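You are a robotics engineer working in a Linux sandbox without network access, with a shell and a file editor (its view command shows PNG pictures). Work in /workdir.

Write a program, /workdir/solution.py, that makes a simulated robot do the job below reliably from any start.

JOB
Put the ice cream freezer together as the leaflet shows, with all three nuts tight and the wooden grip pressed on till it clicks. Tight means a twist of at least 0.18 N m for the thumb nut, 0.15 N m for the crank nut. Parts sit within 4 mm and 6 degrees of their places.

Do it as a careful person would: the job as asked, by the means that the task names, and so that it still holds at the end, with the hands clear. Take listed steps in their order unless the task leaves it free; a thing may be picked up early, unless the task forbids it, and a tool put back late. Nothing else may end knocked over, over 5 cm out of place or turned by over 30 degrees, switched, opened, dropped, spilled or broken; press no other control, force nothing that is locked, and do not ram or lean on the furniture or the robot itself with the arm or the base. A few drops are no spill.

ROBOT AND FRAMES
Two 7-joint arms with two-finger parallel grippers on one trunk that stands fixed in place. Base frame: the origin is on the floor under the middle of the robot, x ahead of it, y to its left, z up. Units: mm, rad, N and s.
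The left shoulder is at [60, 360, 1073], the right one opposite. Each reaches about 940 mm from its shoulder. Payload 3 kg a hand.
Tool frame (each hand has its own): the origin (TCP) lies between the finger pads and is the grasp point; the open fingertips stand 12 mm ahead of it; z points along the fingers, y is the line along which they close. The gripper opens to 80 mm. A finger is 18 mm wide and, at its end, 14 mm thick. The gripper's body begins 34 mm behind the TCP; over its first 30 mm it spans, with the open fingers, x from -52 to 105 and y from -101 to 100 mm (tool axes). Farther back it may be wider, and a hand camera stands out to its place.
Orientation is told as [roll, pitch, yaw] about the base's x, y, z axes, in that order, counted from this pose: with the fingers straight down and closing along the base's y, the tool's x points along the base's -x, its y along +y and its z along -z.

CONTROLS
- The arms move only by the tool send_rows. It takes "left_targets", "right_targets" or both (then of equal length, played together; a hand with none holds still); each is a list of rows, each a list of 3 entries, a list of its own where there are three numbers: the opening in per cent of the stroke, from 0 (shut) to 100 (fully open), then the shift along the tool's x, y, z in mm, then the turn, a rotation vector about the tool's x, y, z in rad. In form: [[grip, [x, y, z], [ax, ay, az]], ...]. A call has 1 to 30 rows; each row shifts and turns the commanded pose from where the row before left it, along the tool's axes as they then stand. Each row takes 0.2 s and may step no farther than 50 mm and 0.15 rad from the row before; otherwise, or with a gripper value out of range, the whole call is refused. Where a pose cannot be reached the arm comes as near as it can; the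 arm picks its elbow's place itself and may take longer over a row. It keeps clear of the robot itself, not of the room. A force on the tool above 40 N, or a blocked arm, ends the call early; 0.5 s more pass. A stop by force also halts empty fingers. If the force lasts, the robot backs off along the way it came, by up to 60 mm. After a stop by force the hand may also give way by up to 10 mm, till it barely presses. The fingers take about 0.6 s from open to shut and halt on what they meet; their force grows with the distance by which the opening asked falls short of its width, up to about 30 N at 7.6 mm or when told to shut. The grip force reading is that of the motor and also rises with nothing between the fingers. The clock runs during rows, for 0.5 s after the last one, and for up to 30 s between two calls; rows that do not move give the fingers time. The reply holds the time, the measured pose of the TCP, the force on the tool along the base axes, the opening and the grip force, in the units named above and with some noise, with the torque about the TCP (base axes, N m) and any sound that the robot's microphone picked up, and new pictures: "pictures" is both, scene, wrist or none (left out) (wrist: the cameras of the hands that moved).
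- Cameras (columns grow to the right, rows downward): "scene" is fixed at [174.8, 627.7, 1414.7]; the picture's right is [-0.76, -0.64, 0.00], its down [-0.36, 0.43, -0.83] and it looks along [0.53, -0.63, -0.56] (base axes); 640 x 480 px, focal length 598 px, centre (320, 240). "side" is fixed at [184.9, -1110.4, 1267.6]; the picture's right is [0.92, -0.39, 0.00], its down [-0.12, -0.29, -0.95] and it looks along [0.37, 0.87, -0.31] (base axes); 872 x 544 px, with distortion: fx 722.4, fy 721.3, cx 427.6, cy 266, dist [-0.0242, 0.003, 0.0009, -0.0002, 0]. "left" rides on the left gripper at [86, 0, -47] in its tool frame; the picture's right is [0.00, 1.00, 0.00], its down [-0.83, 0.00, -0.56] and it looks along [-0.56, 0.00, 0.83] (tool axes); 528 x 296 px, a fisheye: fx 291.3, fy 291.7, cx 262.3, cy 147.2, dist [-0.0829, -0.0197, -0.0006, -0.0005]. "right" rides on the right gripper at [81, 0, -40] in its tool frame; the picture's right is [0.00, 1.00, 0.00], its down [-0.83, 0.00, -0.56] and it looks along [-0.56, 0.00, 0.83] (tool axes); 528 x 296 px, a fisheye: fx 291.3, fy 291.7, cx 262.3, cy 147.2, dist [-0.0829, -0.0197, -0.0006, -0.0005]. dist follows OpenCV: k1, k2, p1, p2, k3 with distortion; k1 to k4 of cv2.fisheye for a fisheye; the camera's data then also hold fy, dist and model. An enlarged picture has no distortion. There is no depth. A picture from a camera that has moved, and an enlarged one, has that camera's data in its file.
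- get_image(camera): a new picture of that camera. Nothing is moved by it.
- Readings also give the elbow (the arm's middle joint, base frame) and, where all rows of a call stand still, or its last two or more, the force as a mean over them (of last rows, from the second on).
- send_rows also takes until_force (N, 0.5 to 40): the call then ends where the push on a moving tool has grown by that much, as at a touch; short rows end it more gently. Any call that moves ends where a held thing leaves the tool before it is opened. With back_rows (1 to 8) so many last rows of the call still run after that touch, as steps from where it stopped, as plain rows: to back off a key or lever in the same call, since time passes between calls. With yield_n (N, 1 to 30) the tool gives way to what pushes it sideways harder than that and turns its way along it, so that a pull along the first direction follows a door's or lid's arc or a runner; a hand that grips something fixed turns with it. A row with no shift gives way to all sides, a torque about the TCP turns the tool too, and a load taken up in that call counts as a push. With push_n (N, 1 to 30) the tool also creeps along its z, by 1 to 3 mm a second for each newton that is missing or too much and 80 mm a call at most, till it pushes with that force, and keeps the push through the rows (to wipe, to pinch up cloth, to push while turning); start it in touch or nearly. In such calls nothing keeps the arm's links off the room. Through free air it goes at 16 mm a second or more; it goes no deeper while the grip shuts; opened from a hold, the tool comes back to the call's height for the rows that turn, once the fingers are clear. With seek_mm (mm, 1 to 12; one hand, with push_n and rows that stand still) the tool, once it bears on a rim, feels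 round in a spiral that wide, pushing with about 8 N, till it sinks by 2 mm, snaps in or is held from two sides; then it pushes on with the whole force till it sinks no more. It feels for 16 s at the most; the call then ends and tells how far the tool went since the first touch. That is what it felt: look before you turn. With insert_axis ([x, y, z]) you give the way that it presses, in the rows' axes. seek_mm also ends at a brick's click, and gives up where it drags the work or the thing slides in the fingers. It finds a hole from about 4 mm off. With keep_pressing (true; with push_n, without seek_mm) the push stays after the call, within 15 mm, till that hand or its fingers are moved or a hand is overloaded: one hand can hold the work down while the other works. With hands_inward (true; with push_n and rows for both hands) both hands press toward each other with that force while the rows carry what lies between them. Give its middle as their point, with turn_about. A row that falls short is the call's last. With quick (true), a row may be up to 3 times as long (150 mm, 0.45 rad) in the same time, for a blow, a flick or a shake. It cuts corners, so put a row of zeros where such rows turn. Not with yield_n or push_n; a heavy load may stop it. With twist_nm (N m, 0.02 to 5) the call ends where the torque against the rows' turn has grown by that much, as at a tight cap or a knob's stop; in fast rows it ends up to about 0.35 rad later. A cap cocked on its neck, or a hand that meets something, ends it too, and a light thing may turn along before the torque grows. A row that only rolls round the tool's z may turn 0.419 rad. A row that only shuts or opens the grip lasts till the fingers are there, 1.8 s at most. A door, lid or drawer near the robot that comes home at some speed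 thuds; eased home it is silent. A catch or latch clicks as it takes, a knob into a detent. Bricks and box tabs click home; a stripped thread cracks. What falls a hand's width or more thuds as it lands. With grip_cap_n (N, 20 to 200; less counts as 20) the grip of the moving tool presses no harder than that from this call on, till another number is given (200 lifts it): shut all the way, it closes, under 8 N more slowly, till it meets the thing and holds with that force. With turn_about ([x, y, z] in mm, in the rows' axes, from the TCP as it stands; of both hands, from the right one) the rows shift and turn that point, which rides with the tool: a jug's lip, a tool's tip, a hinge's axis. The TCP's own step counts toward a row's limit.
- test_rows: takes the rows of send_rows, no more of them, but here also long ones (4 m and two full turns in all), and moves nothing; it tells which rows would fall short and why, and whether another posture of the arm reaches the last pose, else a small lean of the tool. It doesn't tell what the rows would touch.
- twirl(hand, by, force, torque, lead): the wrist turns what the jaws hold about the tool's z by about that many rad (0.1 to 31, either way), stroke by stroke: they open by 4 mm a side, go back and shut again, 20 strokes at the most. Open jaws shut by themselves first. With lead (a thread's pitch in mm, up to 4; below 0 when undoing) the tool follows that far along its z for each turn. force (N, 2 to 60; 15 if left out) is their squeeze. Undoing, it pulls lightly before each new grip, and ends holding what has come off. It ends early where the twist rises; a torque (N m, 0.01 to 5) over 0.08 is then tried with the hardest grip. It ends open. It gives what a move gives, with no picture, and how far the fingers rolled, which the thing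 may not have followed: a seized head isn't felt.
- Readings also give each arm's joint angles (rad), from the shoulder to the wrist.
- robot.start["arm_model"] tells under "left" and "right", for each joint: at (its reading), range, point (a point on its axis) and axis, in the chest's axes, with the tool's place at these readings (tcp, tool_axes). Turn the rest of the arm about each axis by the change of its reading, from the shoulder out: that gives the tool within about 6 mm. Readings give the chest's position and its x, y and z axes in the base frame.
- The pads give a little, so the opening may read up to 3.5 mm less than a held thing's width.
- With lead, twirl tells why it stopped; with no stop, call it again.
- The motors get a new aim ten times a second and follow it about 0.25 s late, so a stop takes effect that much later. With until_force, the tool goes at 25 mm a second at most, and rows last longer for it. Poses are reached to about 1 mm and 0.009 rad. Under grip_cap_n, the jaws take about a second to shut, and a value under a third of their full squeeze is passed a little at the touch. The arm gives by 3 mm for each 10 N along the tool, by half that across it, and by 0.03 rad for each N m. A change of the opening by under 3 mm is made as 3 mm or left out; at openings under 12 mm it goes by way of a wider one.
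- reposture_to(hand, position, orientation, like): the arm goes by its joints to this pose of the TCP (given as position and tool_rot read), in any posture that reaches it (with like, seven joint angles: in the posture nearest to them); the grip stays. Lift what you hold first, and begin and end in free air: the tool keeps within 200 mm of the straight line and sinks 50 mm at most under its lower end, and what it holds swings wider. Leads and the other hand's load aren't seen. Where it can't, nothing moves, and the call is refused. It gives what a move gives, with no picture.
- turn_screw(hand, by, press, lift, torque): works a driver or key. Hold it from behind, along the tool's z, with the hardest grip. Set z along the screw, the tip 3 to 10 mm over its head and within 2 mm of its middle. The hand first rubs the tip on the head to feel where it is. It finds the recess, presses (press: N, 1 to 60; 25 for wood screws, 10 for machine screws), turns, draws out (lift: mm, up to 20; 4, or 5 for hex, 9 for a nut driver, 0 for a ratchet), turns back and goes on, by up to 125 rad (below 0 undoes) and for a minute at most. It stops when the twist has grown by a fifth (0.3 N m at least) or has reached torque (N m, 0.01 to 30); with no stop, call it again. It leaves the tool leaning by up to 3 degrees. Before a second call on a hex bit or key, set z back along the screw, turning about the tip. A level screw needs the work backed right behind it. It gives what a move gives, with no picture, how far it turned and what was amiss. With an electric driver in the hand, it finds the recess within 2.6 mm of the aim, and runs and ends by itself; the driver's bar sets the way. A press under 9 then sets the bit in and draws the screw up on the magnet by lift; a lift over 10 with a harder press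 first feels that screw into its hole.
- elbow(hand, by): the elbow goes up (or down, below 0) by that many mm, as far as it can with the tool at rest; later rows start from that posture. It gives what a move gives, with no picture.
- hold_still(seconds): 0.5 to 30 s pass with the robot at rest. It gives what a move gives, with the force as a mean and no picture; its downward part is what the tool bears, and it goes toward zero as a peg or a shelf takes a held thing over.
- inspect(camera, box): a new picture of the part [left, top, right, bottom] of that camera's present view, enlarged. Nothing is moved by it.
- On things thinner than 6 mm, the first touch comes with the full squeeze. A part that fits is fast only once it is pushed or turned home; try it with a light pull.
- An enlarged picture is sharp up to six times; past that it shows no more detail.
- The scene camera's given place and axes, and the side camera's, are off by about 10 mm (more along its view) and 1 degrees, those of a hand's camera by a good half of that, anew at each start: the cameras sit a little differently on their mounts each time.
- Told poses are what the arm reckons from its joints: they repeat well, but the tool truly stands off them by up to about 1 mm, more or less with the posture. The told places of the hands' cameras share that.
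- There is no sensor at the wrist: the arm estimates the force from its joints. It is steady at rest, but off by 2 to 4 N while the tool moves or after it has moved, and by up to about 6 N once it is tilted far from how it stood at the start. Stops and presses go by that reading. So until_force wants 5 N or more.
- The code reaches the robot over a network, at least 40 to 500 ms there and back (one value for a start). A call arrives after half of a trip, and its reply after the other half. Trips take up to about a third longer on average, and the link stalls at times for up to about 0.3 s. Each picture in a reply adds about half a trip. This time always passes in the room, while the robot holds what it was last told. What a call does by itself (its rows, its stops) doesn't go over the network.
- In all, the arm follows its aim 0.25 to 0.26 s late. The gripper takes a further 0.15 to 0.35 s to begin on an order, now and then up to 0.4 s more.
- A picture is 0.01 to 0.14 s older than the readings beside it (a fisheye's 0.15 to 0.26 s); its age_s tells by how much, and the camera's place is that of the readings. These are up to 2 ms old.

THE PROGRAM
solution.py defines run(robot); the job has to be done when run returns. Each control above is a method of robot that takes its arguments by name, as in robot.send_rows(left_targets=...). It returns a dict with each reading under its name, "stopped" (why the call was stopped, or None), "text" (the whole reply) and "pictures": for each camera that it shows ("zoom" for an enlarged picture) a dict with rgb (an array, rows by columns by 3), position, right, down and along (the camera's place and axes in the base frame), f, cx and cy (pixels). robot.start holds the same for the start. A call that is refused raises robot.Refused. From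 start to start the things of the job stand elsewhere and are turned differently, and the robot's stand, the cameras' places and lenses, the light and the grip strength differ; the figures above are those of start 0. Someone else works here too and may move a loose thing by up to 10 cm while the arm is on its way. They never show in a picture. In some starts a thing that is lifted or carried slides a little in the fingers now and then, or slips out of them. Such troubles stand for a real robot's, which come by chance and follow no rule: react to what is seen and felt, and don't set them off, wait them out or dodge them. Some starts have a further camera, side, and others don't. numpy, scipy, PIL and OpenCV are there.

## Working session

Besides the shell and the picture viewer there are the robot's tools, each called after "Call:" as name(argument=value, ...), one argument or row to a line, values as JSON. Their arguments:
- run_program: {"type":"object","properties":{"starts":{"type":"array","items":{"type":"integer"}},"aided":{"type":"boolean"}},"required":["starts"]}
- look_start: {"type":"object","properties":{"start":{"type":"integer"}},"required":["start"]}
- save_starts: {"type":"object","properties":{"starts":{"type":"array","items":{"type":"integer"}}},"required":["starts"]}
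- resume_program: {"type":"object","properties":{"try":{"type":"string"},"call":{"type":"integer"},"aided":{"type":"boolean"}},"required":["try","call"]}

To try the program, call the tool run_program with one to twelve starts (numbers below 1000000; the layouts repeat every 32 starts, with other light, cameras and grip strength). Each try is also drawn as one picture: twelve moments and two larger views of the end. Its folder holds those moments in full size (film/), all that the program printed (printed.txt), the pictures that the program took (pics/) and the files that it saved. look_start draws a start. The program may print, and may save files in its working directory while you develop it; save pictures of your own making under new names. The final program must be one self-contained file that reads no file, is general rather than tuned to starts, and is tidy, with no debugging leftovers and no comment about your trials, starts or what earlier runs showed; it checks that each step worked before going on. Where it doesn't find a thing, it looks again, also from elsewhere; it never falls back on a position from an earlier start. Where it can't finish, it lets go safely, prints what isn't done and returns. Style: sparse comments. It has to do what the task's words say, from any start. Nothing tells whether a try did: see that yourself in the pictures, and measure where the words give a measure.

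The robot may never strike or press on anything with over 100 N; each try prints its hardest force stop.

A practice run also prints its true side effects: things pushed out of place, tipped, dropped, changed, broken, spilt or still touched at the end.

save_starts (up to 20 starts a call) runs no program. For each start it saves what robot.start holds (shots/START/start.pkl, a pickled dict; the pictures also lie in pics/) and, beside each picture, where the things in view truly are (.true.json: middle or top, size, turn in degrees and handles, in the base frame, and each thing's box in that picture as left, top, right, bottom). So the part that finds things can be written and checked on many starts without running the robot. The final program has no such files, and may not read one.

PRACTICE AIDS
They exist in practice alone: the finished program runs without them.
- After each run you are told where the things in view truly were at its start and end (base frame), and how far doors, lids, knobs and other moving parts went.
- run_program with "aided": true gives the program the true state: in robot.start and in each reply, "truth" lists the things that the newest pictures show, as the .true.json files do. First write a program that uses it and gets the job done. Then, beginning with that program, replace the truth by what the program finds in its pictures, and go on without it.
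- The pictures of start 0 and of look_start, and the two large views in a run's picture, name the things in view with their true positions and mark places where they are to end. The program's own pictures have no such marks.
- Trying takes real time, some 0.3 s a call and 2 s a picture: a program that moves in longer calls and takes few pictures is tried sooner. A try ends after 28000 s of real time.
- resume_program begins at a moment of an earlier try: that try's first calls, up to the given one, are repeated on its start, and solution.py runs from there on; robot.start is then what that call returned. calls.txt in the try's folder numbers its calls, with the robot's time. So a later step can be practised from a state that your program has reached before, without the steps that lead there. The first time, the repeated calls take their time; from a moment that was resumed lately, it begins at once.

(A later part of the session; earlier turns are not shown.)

```bash
cd /workdir; cat /tmp/drop1.txt | cut -c1-200 | tail -60; wc -l src/*.py; cat src/a_geometry.py src/b_shapes.py
```

```text
100 46s rows 3245 carry 385 r:thumb nut(15) up27 d115 lean0 tilt15; l:tub; DROP crank arm lean0 d122 at [617. -99.]; l:tub[ear]; r:crank arm up12 d89; l:tub[ear] {'mounting the crank arm: hand-bridge'
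101 43s rows 3403 carry 409 r:crank arm up12 d22 lean0 tilt0; r:thumb nut up12 d10; l:tub; DROP wooden grip lean85 d121 at [598. -82.]; l:tub[ear]; r:wooden grip(25) up24 d91 lean0 tilt60; l:tub[ear] 
102 41s rows 3314 carry 396 r:crank arm up12 d19; r:thumb nut up42 d199; l:tub; DROP crank arm lean90 d195 at [ 729. -175.]; r:crank arm(23) up12 d31 lean90 tilt22; r:crank arm(22) up24 d34 lean8 tilt
103 44s rows 3357 carry 384 r:thumb nut(15) up12 d102 lean0 tilt15; l:tub; DROP crank nut lean90 d105 at [581. -61.]; l:tub[ear]; l:crank nut(22) up12 d292 lean15 tilt52; l:tub[ear] {'mounting the cra
104 52s rows 3555 carry 421 r:bridge(45) up12 d158 lean0 tilt45; r:crank arm up72 d215; r:thumb nut up12 d112; l:tub; DROP bridge lean0 d99 at [706. -87.]; l:tub[ear]; r:bridge up12 d174; l:tub[ear] 
105 37s rows 3045 carry 371 l:thumb nut up117 d94; r:thumb nut up12 d31; l:tub; DROP wooden grip lean0 d187 at [ 762. -116.] 
106 42s rows 3186 carry 364 r:bridge(15) up12 d105 lean0 tilt15; l:tub; DROP crank nut lean0 d108 at [604. -87.]; l:tub[ear]; r:crank nut up12 d108; l:tub[ear] {'mounting the crank nut: hand-bridge': 
107 44s rows 3164 carry 411 l:dasher up12 d62; r:bridge(8) up72 d94 lean0 tilt8; r:crank arm up57 d213; l:tub; DROP crank arm lean0 d113 at [ 693. -143.]; r:crank arm(30) up12 d150 lean0 tilt30 
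108 42s rows 3027 carry 356 r:crank arm up12 d47; r:thumb nut up12 d82; l:tub; DROP crank arm lean0 d194 at [ 860. -149.]; r:crank arm(30) up12 d125 lean0 tilt30 
109 58s rows 3443 carry 454 r:bridge(15) up72 d82 lean0 tilt15; r:crank arm up102 d207; r:thumb nut up12 d109; l:tub; DROP thumb nut lean90 d128 at [ 617. -105.]; r:thumb nut(22) up102 d231 lean90 til
110 57s rows 2657 carry 220 l:tub; r:crank arm up12 d7; r:crank arm up12 d0; r:crank arm up12 d0; r:crank arm up12 d0; !While mounting the bridge: the bridge cannot be moved.; r:crank arm up12 d0; r:c
111 47s rows 3658 carry 450 r:bridge(30) up72 d144 lean0 tilt30; r:crank arm up12 d48; r:thumb nut up42 d179; l:tub; DROP crank arm lean90 d171 at [ 796. -195.]; l:tub[ear]; r:crank arm up12 d89 lean9
112 48s rows 3296 carry 346 l:dasher up12 d62; r:thumb nut up117 d203; l:tub; DROP thumb nut lean0 d106 at [602. -59.]; l:tub[ear]; r:thumb nut up12 d122; l:tub[ear] {'mounting the thumb nut: hand-bri
113 33s rows 3357 carry 382 r:crank arm up12 d98; l:tub; DROP bridge lean90 d125 at [799. -55.]; r:tub[ear]; l:tub[ear]; r:bridge(15) up86 d395 lean15 tilt60; l:tub[ear] 
114 36s rows 3333 carry 384 r:crank arm up12 d58; r:thumb nut up12 d114; l:tub; DROP crank arm lean90 d156 at [ 670. -193.]; l:tub[ear]; r:crank arm(23) up24 d86 lean8 tilt60; l:tub[ear] {'mounting th
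115 68s rows 3360 carry 389 r:bridge(45) up12 d162 lean0 tilt45; r:thumb nut(15) up132 d84 lean0 tilt15; l:tub; DROP thumb nut lean0 d102 at [616. -62.]; l:tub[ear]; r:thumb nut up12 d105; l:tub[ear] 
116 303s rows 3822 carry 358 l:thumb nut up12 d37; l:tub; r:bridge(22) up57 d112 lean0 tilt22; DROP crank nut lean180 d94 at [622. -36.]; l:tub[ear]; l:crank nut up12 d89 lean180 tilt0; l:tub[ear]; r:
117 41s rows 3171 carry 365 r:thumb nut(22) up42 d190 lean0 tilt22; r:tub; DROP crank arm lean0 d93 at [645. -99.]; l:tub[ear]; r:crank arm up72 d187 lean0 tilt0; l:tub[ear] {'mounting the crank arm: 
118 43s rows 3169 carry 371 l:thumb nut up12 d58; l:tub; DROP crank nut lean90 d182 at [ 737. -174.]; r:crank nut(15) up12 d59 lean90 tilt15; r:crank nut(23) up12 d87 lean15 tilt52 
119 214s rows 3526 carry 391 r:bridge(15) up72 d106 lean0 tilt15; r:thumb nut(22) up72 d189 lean0 tilt22; l:tub; DROP thumb nut lean180 d148 at [ 572. -110.]; r:thumb nut(22) up72 d174 lean180 tilt22;
120 32s rows 2902 carry 360 r:bridge(37) up27 d182 lean0 tilt37; r:tub; DROP dasher lean0 d194 at [810. 154.] 
121 56s rows 2363 carry 75 r:thumb nut up12 d88; l:tub; DROP can lean90 d160 at [759. 179.]; l:tub; l:dasher up12 d32; l:dasher up12 d0; l:dasher up12 d0; !While mounting the can: the can cannot be mo
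122 41s rows 3124 carry 388 r:bridge(15) up12 d112 lean0 tilt15; r:thumb nut up42 d167; l:tub; DROP dasher lean90 d150 at [596. 127.]; l:dasher(30) up223 d67 lean0 tilt60 
123 55s rows 3638 carry 459 l:dasher up12 d98; r:bridge(38) up72 d155 lean0 tilt38; r:crank arm up12 d78 lean0 tilt0; r:thumb nut up12 d62; l:thumb nut up12 d69; l:tub; DROP bridge lean0 d194 at [859.
124 52s rows 3346 carry 395 r:bridge(15) up12 d141 lean0 tilt15; r:thumb nut(22) up42 d193 lean0 tilt22; l:tub; DROP thumb nut lean0 d103 at [673. -73.]; l:tub[ear]; r:thumb nut up12 d92; l:tub[ear] {
125 44s rows 3543 carry 384 r:crank arm up12 d4; r:thumb nut up42 d223; l:tub; DROP crank arm lean90 d210 at [ 879. -132.]; l:tub[ear]; r:crank arm(15) up12 d127 lean90 tilt15; l:tub[ear]; r:crank arm
126 45s rows 3487 carry 401 r:thumb nut up42 d131; r:tub; DROP wooden grip lean85 d169 at [ 686. -138.]; l:tub[ear]; r:wooden grip up12 d52 lean85 tilt2; l:tub[ear]; r:wooden grip(10) up160 d54 lean15
127 45s rows 3037 carry 361 l:thumb nut up12 d78; l:tub; DROP bridge lean0 d255 at [ 893. -110.]; r:bridge(38) up72 d310 lean0 tilt38 {'mounting the bridge: reach stretch': 47}
128 46s rows 3273 carry 353 r:thumb nut up12 d38; l:tub; DROP crank arm lean90 d115 at [771. -98.]; l:tub[ear]; r:crank arm(22) up24 d150 lean8 tilt60; l:tub[ear] {'mounting the crank arm: hand-bridge
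129 44s rows 2957 carry 376 r:thumb nut up12 d35; r:thumb nut up12 d22; l:tub; DROP wooden grip lean0 d248 at [ 676. -218.] 
130 42s rows 3239 carry 395 l:thumb nut up207 d440; r:thumb nut up12 d15; l:tub; DROP dasher lean90 d220 at [727. 200.]; l:dasher(15) up119 d18 lean15 tilt60; r:crank arm up12 d11 
131 143s rows 3927 carry 377 l:dasher up12 d66; r:bridge(15) up12 d107 lean0 tilt15; r:thumb nut up12 d24; l:tub; DROP thumb nut lean180 d126 at [ 700. -105.]; l:tub[ear]; r:thumb nut up12 d67 lean180
132 56s rows 3217 carry 369 r:thumb nut(15) up27 d115 lean0 tilt15; l:tub; DROP thumb nut lean0 d124 at [750. -55.]; l:tub[ear]; r:thumb nut up12 d166; l:tub[ear] {'mounting the thumb nut: hand-bridge
133 54s rows 3493 carry 404 r:crank arm up12 d22 lean0 tilt0; r:thumb nut up12 d10; l:tub; DROP thumb nut lean90 d111 at [ 679. -117.]; l:tub[ear]; r:thumb nut up72 d163 lean90 tilt0; l:tub[ear]; r:th
134 117s rows 3832 carry 354 r:crank arm up12 d19; r:thumb nut up42 d199; l:tub; DROP thumb nut lean180 d272 at [ 894. -188.]; l:tub[ear]; r:thumb nut(30) up12 d119 lean180 tilt30; l:tub[ear]; r:thumb
135 248s rows 3557 carry 350 r:thumb nut(15) up12 d102 lean0 tilt15; l:tub; DROP crank nut lean180 d151 at [ 572. -102.]; r:crank nut(23) up12 d87 lean180 tilt23; r:crank nut up12 d0 lean180 tilt0; r:
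136 36s rows 3336 carry 410 r:bridge(45) up12 d158 lean0 tilt45; r:crank arm up72 d215; r:thumb nut up12 d112; l:tub; DROP wooden grip lean0 d139 at [ 722. -125.]; r:wooden grip(30) up12 d70 lean0 til
137 46s rows 2506 carry 96 l:thumb nut up117 d94; r:thumb nut up12 d31; l:tub; DROP can lean90 d219 at [872. 220.]; l:tub; l:dasher up12 d22; l:dasher up12 d0; l:dasher up12 d0; !While mounting the ca
138 37s rows 3418 carry 417 r:bridge(15) up12 d105 lean0 tilt15; l:tub; DROP crank arm lean90 d96 at [739. -96.]; l:tub[ear]; r:crank arm up12 d142 lean90 tilt0; l:tub[ear]; r:crank arm(23) up24 d150 
139 42s rows 3164 carry 425 l:dasher up12 d62; r:bridge(8) up72 d94 lean0 tilt8; r:crank arm up57 d213; l:tub; DROP bridge lean0 d125 at [ 663. -140.]; r:bridge(30) up207 d187 lean0 tilt30 {'mounting 
140 37s rows 3041 carry 380 r:crank arm up12 d47; r:thumb nut up12 d82; l:tub; DROP can lean0 d133 at [785.  93.] 
141 40s rows 3014 carry 387 r:bridge(15) up72 d82 lean0 tilt15; r:crank arm up102 d207; r:thumb nut up12 d109; l:tub; DROP dasher lean0 d283 at [691. 293.] 
142 58s rows 2657 carry 220 l:tub; r:crank arm up12 d7; r:crank arm up12 d0; r:crank arm up12 d0; r:crank arm up12 d0; !While mounting the bridge: the bridge cannot be moved.; r:crank arm up12 d0; r:c
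143 45s rows 3912 carry 392 r:bridge(30) up72 d144 lean0 tilt30; r:crank arm up12 d48; r:thumb nut up42 d179; l:tub; DROP crank arm lean0 d119 at [ 685. -125.]; l:tub[ear]; r:crank arm up12 d84; l:tub
144 40s rows 3277 carry 348 l:dasher up12 d62; r:thumb nut up117 d203; l:tub; DROP thumb nut lean0 d145 at [ 742. -136.]; l:tub[ear]; r:thumb nut up12 d68; l:tub[ear] {'mounting the thumb nut: hand-br
145 39s rows 3161 carry 351 r:crank arm up12 d98; l:tub; DROP thumb nut lean0 d121 at [ 664. -121.]; l:tub[ear]; r:thumb nut up12 d91; l:tub[ear] {'mounting the thumb nut: hand-bridge': 2}
146 35s rows 3116 carry 376 r:crank arm up12 d58; r:thumb nut up12 d114; l:tub; DROP crank arm lean90 d126 at [730. -97.]; r:crank arm(52) up28 d115 lean8 tilt30 
  212 src/a_geometry.py
   74 src/b_shapes.py
  253 src/c_vision.py
  123 src/d_parts.py
  230 src/e_hand.py
  418 src/f_bench.py
  297 src/g_job.py
 1607 total
"""Assembles the ice cream freezer, guided by edge models fitted to the hand cameras' pictures."""
from collections import Counter
from contextlib import suppress
from functools import cached_property, lru_cache, partial
from itertools import islice

import cv2
import numpy as np
from numpy import pi
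from numpy.linalg import inv, norm
from scipy.spatial import cKDTree
from scipy.spatial.transform import Rotation

TABLE = 740.0
TABLE_X, TABLE_Y = (535, 1100), (-580, 600)
UP = np.array([0.0, 0.0, 1.0])
DOWNWARD = np.diag([-1.0, 1.0, -1.0])
ON_TABLE = (5, 5, 0.3, 0.001, 0.001, 0.05)


# ---------------------------------------------------------------- geometry

def spin(v):
    return Rotation.from_rotvec(v).as_matrix()


def turn_of(R):
    return Rotation.from_matrix(R).as_rotvec()


def frame(R=np.eye(3), p=(0, 0, 0)):
    T = np.eye(4)
    T[:3, :3], T[:3, 3] = R, p
    return T


def upright(x=0.0, y=0.0, z=0.0, yaw=0.0):
    return frame(spin(UP * yaw), (x, y, z))


def shifted(T, v):
    return frame(T[:3, :3], T[:3, 3] + v)


def raised(T, height):
    return shifted(T, UP * max(0, height - T[2, 3]))


def backed(T, distance):
    return shifted(T, -distance * T[:3, 2])


def tool_pose(p, yaw=0.0, tilt=0.0):
    """Fingers down, closing across the heading `yaw` and leaning toward it by `tilt`."""
    return frame(spin(UP * yaw) @ spin([0, -tilt, 0]) @ DOWNWARD, p)


def apply(T, P):
    return np.asarray(P, float) @ T[:3, :3].T + T[:3, 3]


def wrap(angle, period=2 * pi):
    return (angle + period / 2) % period - period / 2


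def yaw_of(T):
    return np.arctan2(T[1, 0] - T[0, 1], T[0, 0] + T[1, 1])


def lean_of(T):
    return np.arccos(np.clip(T[2, 2], -1, 1))


def off_line(P, a, b):
    P, way = P - a, b - a
    return norm(P - (P @ way / (way @ way + 1e-9)).clip(0, 1)[..., None] * way, axis=-1)


def off_way(P, A, B):
    """How far the points lie from the way from pose A to pose B, seen from above."""
    return off_line(P[..., :2], A[:2, 3], B[:2, 3])


def grid(*ranges):
    return np.stack(np.meshgrid(*ranges, indexing='ij'), -1).reshape(-1, len(ranges))


def spread(limit, step):
    n = int(np.ceil(limit / step - 1e-6))
    return np.arange(-n, n + 1) * step


def segments(ends, pitch):
    """Points along straight edges, each with its direction."""
    rows = [np.zeros((0, 6))]
    for a, b in np.array(ends, float):
        n = max(2, round(norm(b - a) / pitch))
        t = (np.arange(n)[:, None] + 0.5) / n
        rows.append(np.c_[a + t * (b - a), np.tile((b - a) / norm(b - a), (n, 1))])
    return np.vstack(rows)


def loop(corners, pitch):
    return segments(list(zip(corners, np.roll(corners, -1, 0))), pitch)


def ring(x, z, r, n):
    a = np.arange(n) * 2 * pi / n
    return np.c_[x + r * np.cos(a), r * np.sin(a), np.full(n, z)]


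def circle(x, z, r):
    P = ring(x, z, r, int(16 + 1.2 * r))
    return np.c_[P, np.cross(UP, P - [x, 0, z]) / r]


def cone_planes(x, z0, z1, r0, r1, n=20):
    a, c = (np.arange(n) + 0.5) * 2 * pi / n, np.cos(pi / n)
    k = c * (r1 - r0) / (z1 - z0)
    N = np.c_[np.cos(a), np.sin(a), np.full(n, -k)]
    sides = np.c_[N, N @ [x, 0, z0] + c * r0] / np.hypot(1, k)
    return np.vstack([sides, [[0, 0, 1, z1], [0, 0, -1, -z0]]])


def crossing(planes, P, eye, pad):
    """Where the rays from the points to the eye enter and leave a convex body."""
    rate = (eye - P) @ planes[:, :3].T
    t = (planes[:, 3] + pad - P @ planes[:, :3].T) / np.where(abs(rate) < 1e-9, 1e-9, rate)
    return np.where(rate <= -1e-9, t, 0).max(1).clip(0), np.where(rate > -1e-9, t, 1).min(1)


class Solid:
    """A convex piece, maybe hollow, with its sharp edges and points all over its skin."""

    def __init__(self, planes, edges, skin, hollow=None, barrel=None):
        self.planes, self.edges, self.skin = planes, edges, skin
        self.hollow, self.barrel = hollow, barrel

    def hides(self, P, eye):
        enter, leave = crossing(self.planes, P, eye, -0.15)
        hidden = leave > enter
        if self.hollow is not None:
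            a, b = crossing(self.hollow, P, eye, 0.4)
            hidden &= (a > enter) | (b < leave)
        return hidden

    def outline(self, eye):
        if self.barrel is None:
            return self.edges
        x, z0, z1, r0, r1 = self.barrel
        grazing = (r0 + (r1 - r0) / (z1 - z0) * (eye[2] - z0)) / (np.hypot(eye[0] - x, eye[1]) + 1e-6)
        if abs(grazing) > 0.95:
            return self.edges
        sides = np.arctan2(eye[1], eye[0] - x) + np.arccos(grazing) * np.array([-1, 1])
        ends = [[(x + r * np.cos(a), r * np.sin(a), z) for r, z in ((r0, z0), (r1, z1))] for a in sides]
        return np.vstack([self.edges, segments(ends, 1 + (z1 - z0) / 25)])


def cone_skin(x, z0, z1, r0, r1):
    t = np.linspace(0, 1, int(2 + (z1 - z0) / 8))
    return np.vstack([ring(x, z0 + k * (z1 - z0), r0 + k * (r1 - r0), int(6 + r1)) for k in t])


def cone(z0, z1, r0, r1=None, x=0.0, bore=0.0, rims='both'):
    r1 = r1 or r0
    edges = [np.zeros((0, 6))]
    edges += [circle(x, z0, r0)] if rims in ('both', 'foot') else []
    edges += [circle(x, z1, r1)] if rims in ('both', 'top') else []
    edges += [circle(x, z1, bore)] if bore and rims in ('both', 'top') else []
    hollow = cone_planes(x, z0 - 1, z1 + 1, bore, bore) if bore else None
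    return Solid(cone_planes(x, z0, z1, r0, r1), np.vstack(edges), cone_skin(x, z0, z1, r0, r1),
                 hollow, (x, z0, z1, r0, r1))


def block(xs, ys, zs, sharp='xyz', pitch=3.0):
    (x0, x1), (y0, y1), (z0, z1) = sorted(xs), sorted(ys), sorted(zs)
    ends = {'x': [((x0, y, z), (x1, y, z)) for y in ys for z in zs],
            'y': [((x, y0, z), (x, y1, z)) for x in xs for z in zs],
            'z': [((x, y, z0), (x, y, z1)) for x in xs for y in ys]}
    planes = np.c_[np.vstack([np.eye(3), -np.eye(3)]), [x1, y1, z1, -x0, -y0, -z0]]
    skin = segments(sum(ends.values(), []), 6)[:, :3]
    return Solid(planes, segments(sum((ends[k] for k in sharp), []), pitch), skin)


class Shape:
    def __init__(self, solids, marks=()):
        self.solids, self.marks = solids, list(marks)
        self.skin = np.vstack([np.zeros((0, 3))] + [s.skin for s in solids])

    def hides(self, P, eye):
        return np.any([np.zeros(len(P), bool)] + [s.hides(P, eye) for s in self.solids], axis=0)

    def outline(self, T, eye):
        """Edge points that are in sight from the eye, with their directions, in the shape's frame."""
        eye = apply(inv(T), eye)
        edges = np.vstack([s.outline(eye) for s in self.solids] + self.marks)
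        return edges[~self.hides(edges[:, :3], eye)]


class Placement:
    """A pose to be estimated: a first guess, and how far it may be shifted and turned about a pivot."""

    def __init__(self, T, slack, pivot=None):
        self.guess, self.slack = T.copy(), np.array(slack, float)
        self.pivot = np.array(T[:3, 3] if pivot is None else pivot, float)
        self.offset = np.zeros(6)

    @property
    def T(self):
        return frame(spin(self.offset[3:]), self.pivot + self.offset[:3]) @ shifted(self.guess, -self.pivot)


# ---------------------------------------------------------------- shapes, in mm from the middle of the foot

def both_ends(make):
    return [piece for sign in (1, -1) for piece in make(sign)]


def tub_shape():
    rims = [loop(ring(0, z, r, 16), 7) for z, r in ((134.8, 83.8), (134.8, 74.1), (0, 73.7))]
    hoops = [loop(ring(0, z, 74.4 + z * 0.075, 16), 12) for z in (18, 29.4, 99.6, 111.8)]
    wall = Solid(cone_planes(0, 0, 134.8, 73.7, 83.8, 16), np.vstack(rims + hoops), cone_skin(0, 0, 135, 75, 85),
                 cone_planes(0, 19.5, 136, 65.4, 74.2, 16))
    ears = both_ends(lambda s: [block((83 * s, 116.8 * s), (-13.8, 13.8), (127.5, 134.6)),
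                                cone(134.6, 160, 2.9, x=102 * s, rims='none')])
    return Shape([wall, cone(20, 30.8, 45.8, bore=42.4, rims='top')] + ears)


def can_shape():
    return Shape([cone(0, 118, 41, bore=39)])


def dasher_shape():
    cross = both_ends(lambda s: [block((28 * s, 36 * s), (-2.45, 2.45), (0, 99.5), pitch=6),
                                 block((-2.45, 2.45), (28 * s, 36 * s), (0, 99.5), pitch=6)])
    for z in (7, 53, 97):
        cross += [block((-29, 29), (-2, 2), (z - 2.5, z + 2.5), 'x', 6),
                  block((-2, 2), (-29, 29), (z - 2.5, z + 2.5), 'y', 6)]
    return Shape([cone(0, 155, 5.9, rims='top'), block((-4.1, 4.1), (-4.1, 4.1), (155, 165.5), pitch=1.5),
                  cone(165.5, 180.5, 2.95, rims='none'), cone(180.5, 182, 2.95, 1.9, rims='top')] + cross)


def lid_shape():
    return Shape([cone(0, 8, 45, bore=6.8, rims='foot'), cone(8, 11, 45, 44, bore=6.8, rims='top'),
                  cone(11, 28, 15, bore=6.8)])


def bridge_shape():
    side = [(94.5, 0), (55.3, 0), (55.3, 25.5), (9.5, 25.5)], [(94.5, 6.7), (63.5, 6.7), (63.5, 32.7), (9.5, 32.7)]
    lines = [[(x * s, y, z) for x, z in pair] for path in side for pair in zip(path, path[1:])
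             for s in (1, -1) for y in (11.65, -11.65)]
    lines += [[(x * s, y, z) for y in (11.65, -11.65)] for path in side for x, z in path[1:3] for s in (1, -1)]
    width = (-11.65, 11.65)
    ends = both_ends(lambda s: [block((14 * s, 63.5 * s), width, (25.5, 32.7), ''),
                                block((55.3 * s, 63.5 * s), width, (0, 32), ''),
                                block((56 * s, 97 * s), width, (0, 6.7), ''), cone(0, 6.7, 14, x=102 * s, bore=3.2)])
    return Shape([cone(25, 41.8, 15.05, bore=6.6)] + ends, [segments(lines, 3)])


def crank_shape():
    hole = loop([(4.05 * a, 4.05 * b, 11.9) for a, b in ((1, 1), (-1, 1), (-1, -1), (1, -1))], 1.3)
    return Shape([cone(0, 11.9, 14), block((9, 73), (-8.05, 8.05), (0, 10.9), 'x'), cone(0, 11.9, 12, x=80),
                  cone(11.9, 37, 3.95, x=80, rims='none'), cone(37, 37.9, 3.95, 2.9, x=80, rims='top')], [hole])


def nut_shape(neck, radius, top):
    return Shape([cone(0, neck, 8, bore=3.25, rims='foot'), cone(neck, 15, radius, bore=3.25, rims='foot'),
                  cone(15, 16, radius, top, bore=3.25, rims='top')], [circle(0, 0, 4.8)])


def grip_shape():
    return Shape([cone(0, 26, 11, 13.35, rims='foot'), cone(26, 36, 13.35, 13.55, rims='none'),
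                  cone(36, 42, 13.55, 11, rims='top')])


def fingers_shape(opening):
    gap = opening / 2
    lines = np.array([[(9, 1.5, 9.4), (9, 12, 9.4)], [(9, 9.43, 8), (9, 9.49, -5)], [(9, 14.45, 7), (9, 14.55, -5)],
                      [(7, 8.65, -5.85), (-7, 8.67, -5.85)], [(-8.68, 1, -5.85), (-8.68, 8, -5.85)],
                      [(9, 17.17, -8), (9, 24.66, -19)]]) + [0, gap, 0]
    steps = (0.3, 14.5, -6, 10.5), (9, 19, -12, -6), (12, 24, -19, -12), (12, 26, -36, -19)
    solids = both_ends(lambda s: [block((-9, 9), (s * (gap + a), s * (gap + b)), zs, '') for a, b, *zs in steps])
    cover = Shape(solids + [block((-19, 19), (-100, 100), (-90, -35), '')])
    return cover, Shape([], [segments(lines * [1, s, 1], 0.8) for s in (1, -1)])
```

```bash
cd /workdir; cat src/c_vision.py src/d_parts.py
```

```text
# ---------------------------------------------------------------- vision

class View:
    """An undistorted picture of a hand camera, whose true seat on the hand is `mount`."""

    def __init__(self, picture, mount, covers=()):
        self.rgb, self.mount, self.covers = picture['rgb'], mount, list(covers)
        self.f, self.centre = picture['f'], np.array([picture['cx'], picture['cy']])
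        self.size = np.array(self.rgb.shape[1::-1])
        self.tool = camera_frame(picture) @ inv(mount.guess)
        self.soft = cv2.GaussianBlur(np.sqrt(self.rgb.astype(np.float32) + 8), (0, 0), 0.8)

    @property
    def camera(self):
        return self.tool @ self.mount.T

    def project(self, P):
        v = apply(inv(self.camera), P)
        return v[..., :2] / np.maximum(v[..., 2:], 1) * self.f + self.centre

    def scale(self, point):
        """Pixels for each mm at that point."""
        return self.f / max(apply(inv(self.camera), point)[2], 40)

    def inside(self, u, margin=0):
        return np.all((u >= margin) & (u < self.size - 1 - margin), axis=-1)

    def covered(self, P, others=()):
        hidden = np.zeros(len(P), bool)
        for shape, T in [*self.covers, *others]:
            hidden |= shape.hides(apply(inv(T), P), apply(inv(T), self.camera[:3, 3]))
        return hidden

    def outline(self, shape, T):
        """Edge points of the shape in its own frame, and the edges' normals in the picture."""
        edges = shape.outline(T, self.camera[:3, 3])
        P = edges[:, :3]
        along = self.project(apply(T, P + 0.1 * edges[:, 3:])) - self.project(apply(T, P))
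        length = norm(along, axis=1) + 1e-9
        keep = length > 0.25 * np.median(length)
        return P[keep], (along[:, ::-1] * [-1, 1] / length[:, None])[keep]

    def shown(self, shape, T, others):
        """The share of the shape's edges that nothing else hides."""
        P = apply(T, self.outline(shape, T)[0])
        return np.mean(self.inside(self.project(P), 4) & ~self.covered(P, others))

    def nearest_edges(self, u, normal, width):
        """Offset along each normal to the most likely edge in the picture, and its strength."""
        steps = np.arange(-width - 1, width + 1.01, 0.5)
        profile = 0
        for k in (-1.5, 0, 1.5):
            q = (u + k * normal[:, ::-1] * [-1, 1])[:, None] + steps[:, None] * normal[:, None]
            profile = profile + cv2.remap(self.soft, q.astype(np.float32), None, cv2.INTER_LINEAR) / 3
        g, steps = norm(profile[:, 2:] - profile[:, :-2], axis=2), steps[1:-1]
        peak = (g[:, 1:-1] >= g[:, 2:]) & (g[:, 1:-1] > g[:, :-2])
        merit = peak * np.sqrt(g[:, 1:-1]) * np.exp(-(steps[1:-1] / width) ** 2)
        i, j = np.arange(len(u)), merit.argmax(1) + 1
        a, b, c = g[i, j - 1], g[i, j], g[i, j + 1]
        return steps[j] + 0.25 * ((a - c) / np.minimum(a - 2 * b + c, -1e-6)).clip(-2, 2), b * peak.any(1)

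    @cached_property
    def gradients(self):
        return [cv2.Sobel(self.soft, cv2.CV_32F, dx, 1 - dx) / 8 for dx in (1, 0)]

    @cached_property
    def grain(self):
        return 0.04 + 2 * float(np.percentile(norm(self.gradients[0], axis=2), 40))

    @cached_property
    def tints(self):
        """Brightness, redness and yellowness of each pixel, as logarithms against the table's."""
        colour = 2 * np.log(self.soft)
        u = self.project(grid(np.arange(*TABLE_X, 10), np.arange(*TABLE_Y, 10), [TABLE]))
        u = u[self.inside(u)].astype(int)
        colour = colour - np.median(colour[u[:, 1], u[:, 0]], axis=0)
        return colour @ np.array([[1 / 3, 1 / 3, 1 / 3], [1, -1, 0], [-1, 2, -1]]).T

    def tinted(self, tint):
        return np.all((self.tints > tint[0]) & (self.tints < tint[1]), axis=-1)

    def share(self, tint, P, others):
        """How many of the points in sight have the tint."""
        u = self.project(P)
        u = u[self.inside(u) & ~self.covered(P, others)].astype(int)
        return self.tinted(tint)[u[:, 1], u[:, 0]].sum() / max(len(u), 1)

    def edge_maps(self, tolerance):
        """For eight directions, how much more an edge stands out near each pixel than round about."""
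        gx, gy = self.gradients
        g = [norm(gx * np.cos(k * pi / 8) + gy * np.sin(k * pi / 8), axis=2) for k in range(8)]
        disc = cv2.getStructuringElement(cv2.MORPH_ELLIPSE, (2 * tolerance + 1,) * 2)
        maps = []
        for k in range(8):
            clear = np.maximum(g[k] - 1.5 * g[k - 4], 0) ** 2
            near = cv2.dilate((clear / (clear + (1.5 * self.grain) ** 2)).astype(np.float32), disc)
            maps.append(near - 0.7 * cv2.blur(near, (12 * tolerance + 9,) * 2))
        return np.array(maps)


def camera_frame(picture):
    axes = np.array([picture['right'], picture['down'], picture['along']]).T
    return frame(Rotation.from_matrix(axes).as_matrix(), picture['position'])


class Sight:
    """A shape in a view; it is placed in the tool's frame if it rides on the hand."""

    def __init__(self, view, shape, placement, riding=False, behind=(), trust=0.3):
        self.view, self.shape, self.placement, self.behind = view, shape, placement, behind
        self.parent = view.tool if riding else np.eye(4)
        self.trust, self.count, self.agreement = trust, 0, 0.0

    @property
    def T(self):
        return self.parent @ self.placement.T

    def associate(self, width):
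        view, T = self.view, self.T
        P, normal = view.outline(self.shape, T)
        u = view.project(apply(T, P))
        keep = view.inside(u, 4) & ~view.covered(apply(T, P), self.behind)
        self.points, self.normal, self.count = P[keep], normal[keep], keep.sum()
        if self.count:
            offset, strength = view.nearest_edges(u[keep], self.normal, width)
            self.found = u[keep] + offset[:, None] * self.normal
            self.weight = (strength > view.grain) * np.minimum(strength / (5 * view.grain), 1)

    def linearise(self):
        """Residuals in pixels, and their slopes by the shape's placement and by the camera's."""
        view, T, camera = self.view, self.T, self.view.camera
        X = apply(T, self.points)
        v = apply(inv(camera), X)
        residual = np.sum((view.project(X) - self.found) * self.normal, axis=1)
        a = np.c_[self.normal, -np.sum(self.normal * v[:, :2], axis=1) / v[:, 2]]
        a = a * view.f / v[:, 2:] @ camera[:3, :3].T
        slopes = [np.c_[a @ base[:3, :3], np.cross(X - apply(base, p.pivot + p.offset[:3]), a) @ base[:3, :3]]
                  for base, p in ((self.parent, self.placement), (view.tool, view.mount))]
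        near = 1 + 0.25 * view.f / np.median(v[:, 2])
        self.agreement = np.mean((abs(residual) < near) & (self.weight > 0))
        return residual, slopes[0], -slopes[1]


def fit(sights, free, widths):
    """Moves the free placements till the shapes' edges lie on those of the pictures."""
    slack = np.concatenate([p.slack for p in free]) + 1e-6
    for width in widths:
        for sight in sights:
            sight.associate(width)
        for _ in range(4):
            H = np.diag(slack ** -2)
            b = H @ np.concatenate([p.offset for p in free])
            for sight in sights:
                if not sight.count:
                    continue
                r, own, mount = sight.linearise()
                J = np.hstack([own * (p is sight.placement) + mount * (p is sight.view.mount) for p in free])
                w = sight.trust * sight.weight / (1 + (r / max(0.6, width / 4)) ** 2)
                H, b = H + J.T @ (w[:, None] * J), b + J.T @ (w * r)
            for p, step in zip(free, np.linalg.solve(H, b).reshape(-1, 6)):
                p.offset = p.offset - step


def match(view, maps, shape, T, shifts, others=()):
    """How well the shape's edges agree with the picture at each of the shifts from T."""
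    P, normal = view.outline(shape, T)
    P, normal = apply(T, P[::1 + len(P) // 200]), normal[::1 + len(P) // 200]
    clear = ~view.covered(P, others)
    direction = np.round(np.arctan2(normal[clear, 1], normal[clear, 0]) * 8 / pi).astype(int) % 8
    u = view.project(P[clear] + shifts[:, None])
    inside = view.inside(u)
    u = np.round(u * inside[..., None]).astype(int)
    total = np.sum(maps[direction, u[..., 1], u[..., 0]] * inside, axis=1)
    return total / np.maximum(inside.sum(1), 0.5 * len(P) + 1)


def locate(views, shape, T, pivot, reach, turns, slack, riding=False, behind=(), thrift=0.1):
    """Searches round pose T, by shifts up to `reach` and the turns about the pivot, and fits the best.

    Gives the pose, and the share of the edges in sight that the worst picture bears out.
    """
    parents = [view.tool if riding else np.eye(4) for view in views]
    scale = max(view.scale(apply(parent, pivot)) for view, parent in zip(views, parents))
    step = max(0.8, 2.5 / scale, max(reach) / 10)
    shifts = grid(*[spread(r, step) for r in reach])
    tolerance = int(np.ceil(0.6 * step * scale))
    guesses = [frame(spin(turn), pivot) @ shifted(T, -pivot) for turn in turns]
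    scores = -0.03 * norm(shifts, axis=1) / max(reach) - thrift * norm(turns, axis=1)[:, None]
    for view, parent in zip(views, parents):
        maps = view.edge_maps(tolerance)
        scores += [match(view, maps, shape, parent @ G, shifts @ parent[:3, :3].T, behind) for G in guesses]
    i, j = np.unravel_index(scores.argmax(), scores.shape)
    placement = Placement(T, slack, pivot)
    placement.offset = np.r_[shifts[j], turns[i]]
    sights = [Sight(view, shape, placement, riding, behind) for view in views]
    fit(sights, [placement], np.geomspace(2 * tolerance + 2, 2.5, 4))
    return placement.T, min(sight.agreement * min(1, sight.count / 8) for sight in sights)


def scan(view, part, stance, others):
    """The likeliest poses of a part that rests on the table in this stance, best first."""
    radius, height = part.radius(stance), apply(stance, part.heart)[2] * UP
    step = 3 + radius / 25
    spots = grid(np.arange(*TABLE_X, step), np.arange(*TABLE_Y, step), [TABLE])
    u = view.project(spots + height)
    spots, u = spots[view.inside(u)], u[view.inside(u)].astype(int)
    if not len(spots):
        return []
    scale = view.scale(spots.mean(0))
    size = int(part.blot * scale) * 2 + 1
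    tinted = cv2.blur(view.tinted(part.tint).astype(np.float32), (size, size))
    spots = spots[tinted[u[:, 1], u[:, 0]] > 0.4]
    spots = spots[~view.covered(spots + height, others)]
    maps = view.edge_maps(int(np.ceil(0.6 * step * scale)))
    cells = np.unique(spots // 100, axis=0, return_inverse=True)[1].ravel()
    found = []
    for cell in np.unique(cells):
        here = spots[cells == cell]
        middle = here.mean(0)
        for yaw in spread(part.period_in(stance) / 2, 1.5 * step / radius):
            T = upright(*middle, yaw) @ stance
            score = match(view, maps, part.shape, T, here - middle)
            found.append((score.max(), shifted(T, here[score.argmax()] - middle)))
    return [T for _, T in sorted(found, key=lambda item: -item[0])]


def recognise(view, part, T, others):
    """Fits a part near pose T; gives its pose and how well edges and colour bear it out."""
    radius = part.radius(T)
    turns = spread(min(0.06, part.period_in(T)), 4 / radius)[:, None] * UP
    T, agreement = locate([view], part.shape, T, apply(T, part.heart), (8, 8, 0), turns, ON_TABLE, behind=others)
    body = apply(T, part.heart + 0.85 * (part.shape.skin - part.heart))
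    around = ring(0, 0, radius + 9, 40) + [*apply(T, part.heart)[:2], TABLE]
    plausible = (view.share(part.tint, body, others) > 0.4
                 and view.share(BARE, around, [*others, (part.shape, T)]) > 0.4)
    return T, agreement * plausible * min(1, 2 * view.shown(part.shape, T, others))


def best_stance(views, part, spot, others):
    """Tries each stance in close views of a part near the spot; gives the best pose and how well it fits."""
    found = []
    for stance in part.stances:
        T = upright(*spot[:2], TABLE) @ stance
        height, turns = T[2, 3], spread(part.period_in(stance) / 2, 3 / part.radius(stance))[:, None] * UP
        for reach in (20, 4):
            T[2, 3] = height
            T, agreement = locate(views, part.shape, T, apply(T, part.heart), (reach, reach, 0), turns,
                                  (20, 20, 2, 0.001, 0.001, 1), behind=others, thrift=0)
            turns = np.zeros((1, 3))
        found.append((T, agreement - 0.1 * max(0, abs(T[2, 3] - height) - 1.5)))
    return max(found, key=lambda item: item[1])


# ---------------------------------------------------------------- parts

# Least and greatest brightness, redness and yellowness.
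WOOD = (-2, 0.15, -0.3), (0.8, 0.7, 0.33)
BRASS = (-1.2, -0.15, 0.3), (1.2, 0.5, 3)
RED = (-2, 0.6, -3), (1, 3, -0.3)
BLACK = (-5, -0.3, -0.3), (-0.55, 0.3, 0.3)
STEEL = (-1.5, -0.2, -0.25), (2, 0.2, 0.25)
BARE = (-1.2, -0.16, -0.16), (0.42, 0.16, 0.16)


class Part:
    """A kind of thing. It looks the same after a turn by `period`; 0 stands for round.

    Its tint fills much of what is seen within `blot` mm of its `heart`. The `holds` are fit for
    mounting it, the `pinches` only for moving it about, and `falls` are the ways in which it may lie.
    """

    def __init__(self, name, shape, period, tint, heart, blot, holds, pinches=(), falls=()):
        self.name, self.shape, self.period, self.tint = name, shape, period, tint
        self.heart, self.blot, self.holds, self.pinches = np.array(heart, float), blot, holds, list(pinches)
        self.stances = [self.tipped(*fall) for fall in ((0, 0), *falls)]

    def tipped(self, heading, angle):
        """Its pose on level ground, with the heart over the origin, when tipped toward the heading."""
        R = spin([0, angle, 0]) @ spin(-heading * UP)
        x, y, _ = R @ self.heart
        return frame(R, (-x, -y, -(self.shape.skin @ R[2]).min()))

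    def radius(self, T):
        return norm((self.shape.skin - self.heart) @ T[:2, :3].T, axis=1).max()

    def period_in(self, T):
        return self.period if abs(T[2, 2]) > 0.9 else 2 * pi


class Hold:
    """A pose of the tool in a part's frame, and the width between the pads."""

    def __init__(self, T, width, pinch=False):
        self.T, self.width, self.opening, self.pinch = T, width, width + 16, pinch

    def way_out(self, T):
        return -T[:3, 2] if self.pinch else UP


COMPASS = np.arange(24) * pi / 12
TILTS = 0, 0.3, -0.3, 0.55, -0.55
SLANT = pi / 24


def poses_round(x, z, offset, yaws, tilts):
    return [tool_pose((x - s * np.sin(a), s * np.cos(a), z), a, tilt)
            for a in yaws for s in {offset, -offset} for tilt in tilts]


def holds_at(x, z, width, offset=0.0, yaws=COMPASS, tilts=TILTS):
    return [Hold(T, width) for T in poses_round(x, z, offset, yaws, tilts)]


def pinches_at(x, z, width, offset=0.0, yaws=COMPASS):
    return [Hold(backed(T, 6), width, True) for T in poses_round(x, z, offset, yaws, spread(pi, SLANT))]


def nut_part(name, shape, tint, width):
    return Part(name, shape, 0, tint, (0, 0, 10), 9, holds_at(0, 15, width, tilts=[0]),
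                pinches_at(0, 12.5, width) + pinches_at(0, 3.5, width), [(0, pi / 2), (0, pi)])


STAVES = [(k + 0.5) * pi / 8 + half for k in range(-3, 3) for half in (0, pi)]
ACROSS = dict(yaws=(0, pi), tilts=TILTS[:3])
TUB = Part('tub', tub_shape(), pi, WOOD, (0, 0, 90), 50, holds_at(0, 127, 9.5, 77, STAVES, [0])
           + holds_at(104, 134, 27.6, **ACROSS) + holds_at(-104, 134, 27.6, **ACROSS))
CAN = Part('can', can_shape(), 0, STEEL, (0, 0, 60), 25, holds_at(0, 106, 3.6, 40),
           pinches_at(0, 104, 3.6, 40), [(0, pi / 2)])
DASHER = Part('dasher', dasher_shape(), pi / 2, STEEL, (0, 0, 60), 36, holds_at(0, 152, 11.5),
              pinches_at(0, 135, 11.5), [(pi / 4, pi / 2), (0, pi / 2)])
LID = Part('lid', lid_shape(), 0, STEEL, (0, 0, 11), 25, holds_at(0, 32, 29.2), pinches_at(0, 24, 29.2))
BRIDGE = Part('bridge', bridge_shape(), pi, RED, (0, 0, 30), 12,
              holds_at(-30, 32, 23.5, yaws=[0]) + holds_at(30, 32, 23.5, yaws=[pi]),
              pinches_at(0, 36, 29.2) + pinches_at(0, 41, 29.2) + pinches_at(0, 45, 29.2), [(pi / 2, pi / 2)])
CRANK = Part('crank arm', crank_shape(), 2 * pi, RED, (38, 0, 8), 8, holds_at(26, 14.5, 15.4, **ACROSS),
             pinches_at(42, 12, 15.4, yaws=(0, pi)) + pinches_at(80, 27, 7.9), [(pi / 2, pi / 2), (-pi / 2, pi / 2)])
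THUMB_NUT = nut_part('thumb nut', nut_shape(5.8, 12.9, 12.05), BRASS, 25.2)
CRANK_NUT = nut_part('crank nut', nut_shape(5.5, 14.4, 14), BLACK, 29)
GRIP = Part('wooden grip', grip_shape(), 0, WOOD, (0, 0, 26), 9, holds_at(0, 28, 26.1, tilts=[0]),
            pinches_at(0, 28, 26.1), [(0, 1.48)])


class Thing:
    """A part in the room. `seat` is its place in the tub's frame, once it is mounted.

    It is `doubtful` where it was found anew from afar, so that it may have been taken for standing.
    """

    def __init__(self, part):
        self.part, self.T, self.seat, self.lost, self.doubtful = part, None, None, True, False

    @property
    def skin(self):
        return apply(self.T, self.part.shape.skin)

    @property
    def top(self):
        return self.skin[:, 2].max()

    @property
    def on_table(self):
        return self.skin[:, 2].min() < TABLE + 10

    @property
    def fallen(self):
        return lean_of(self.T) > 0.5

    @property
    def heart(self):
        return apply(self.T, self.part.heart)


def skins(things):
    return np.vstack([np.zeros((0, 3))] + [thing.skin for thing in things])
```

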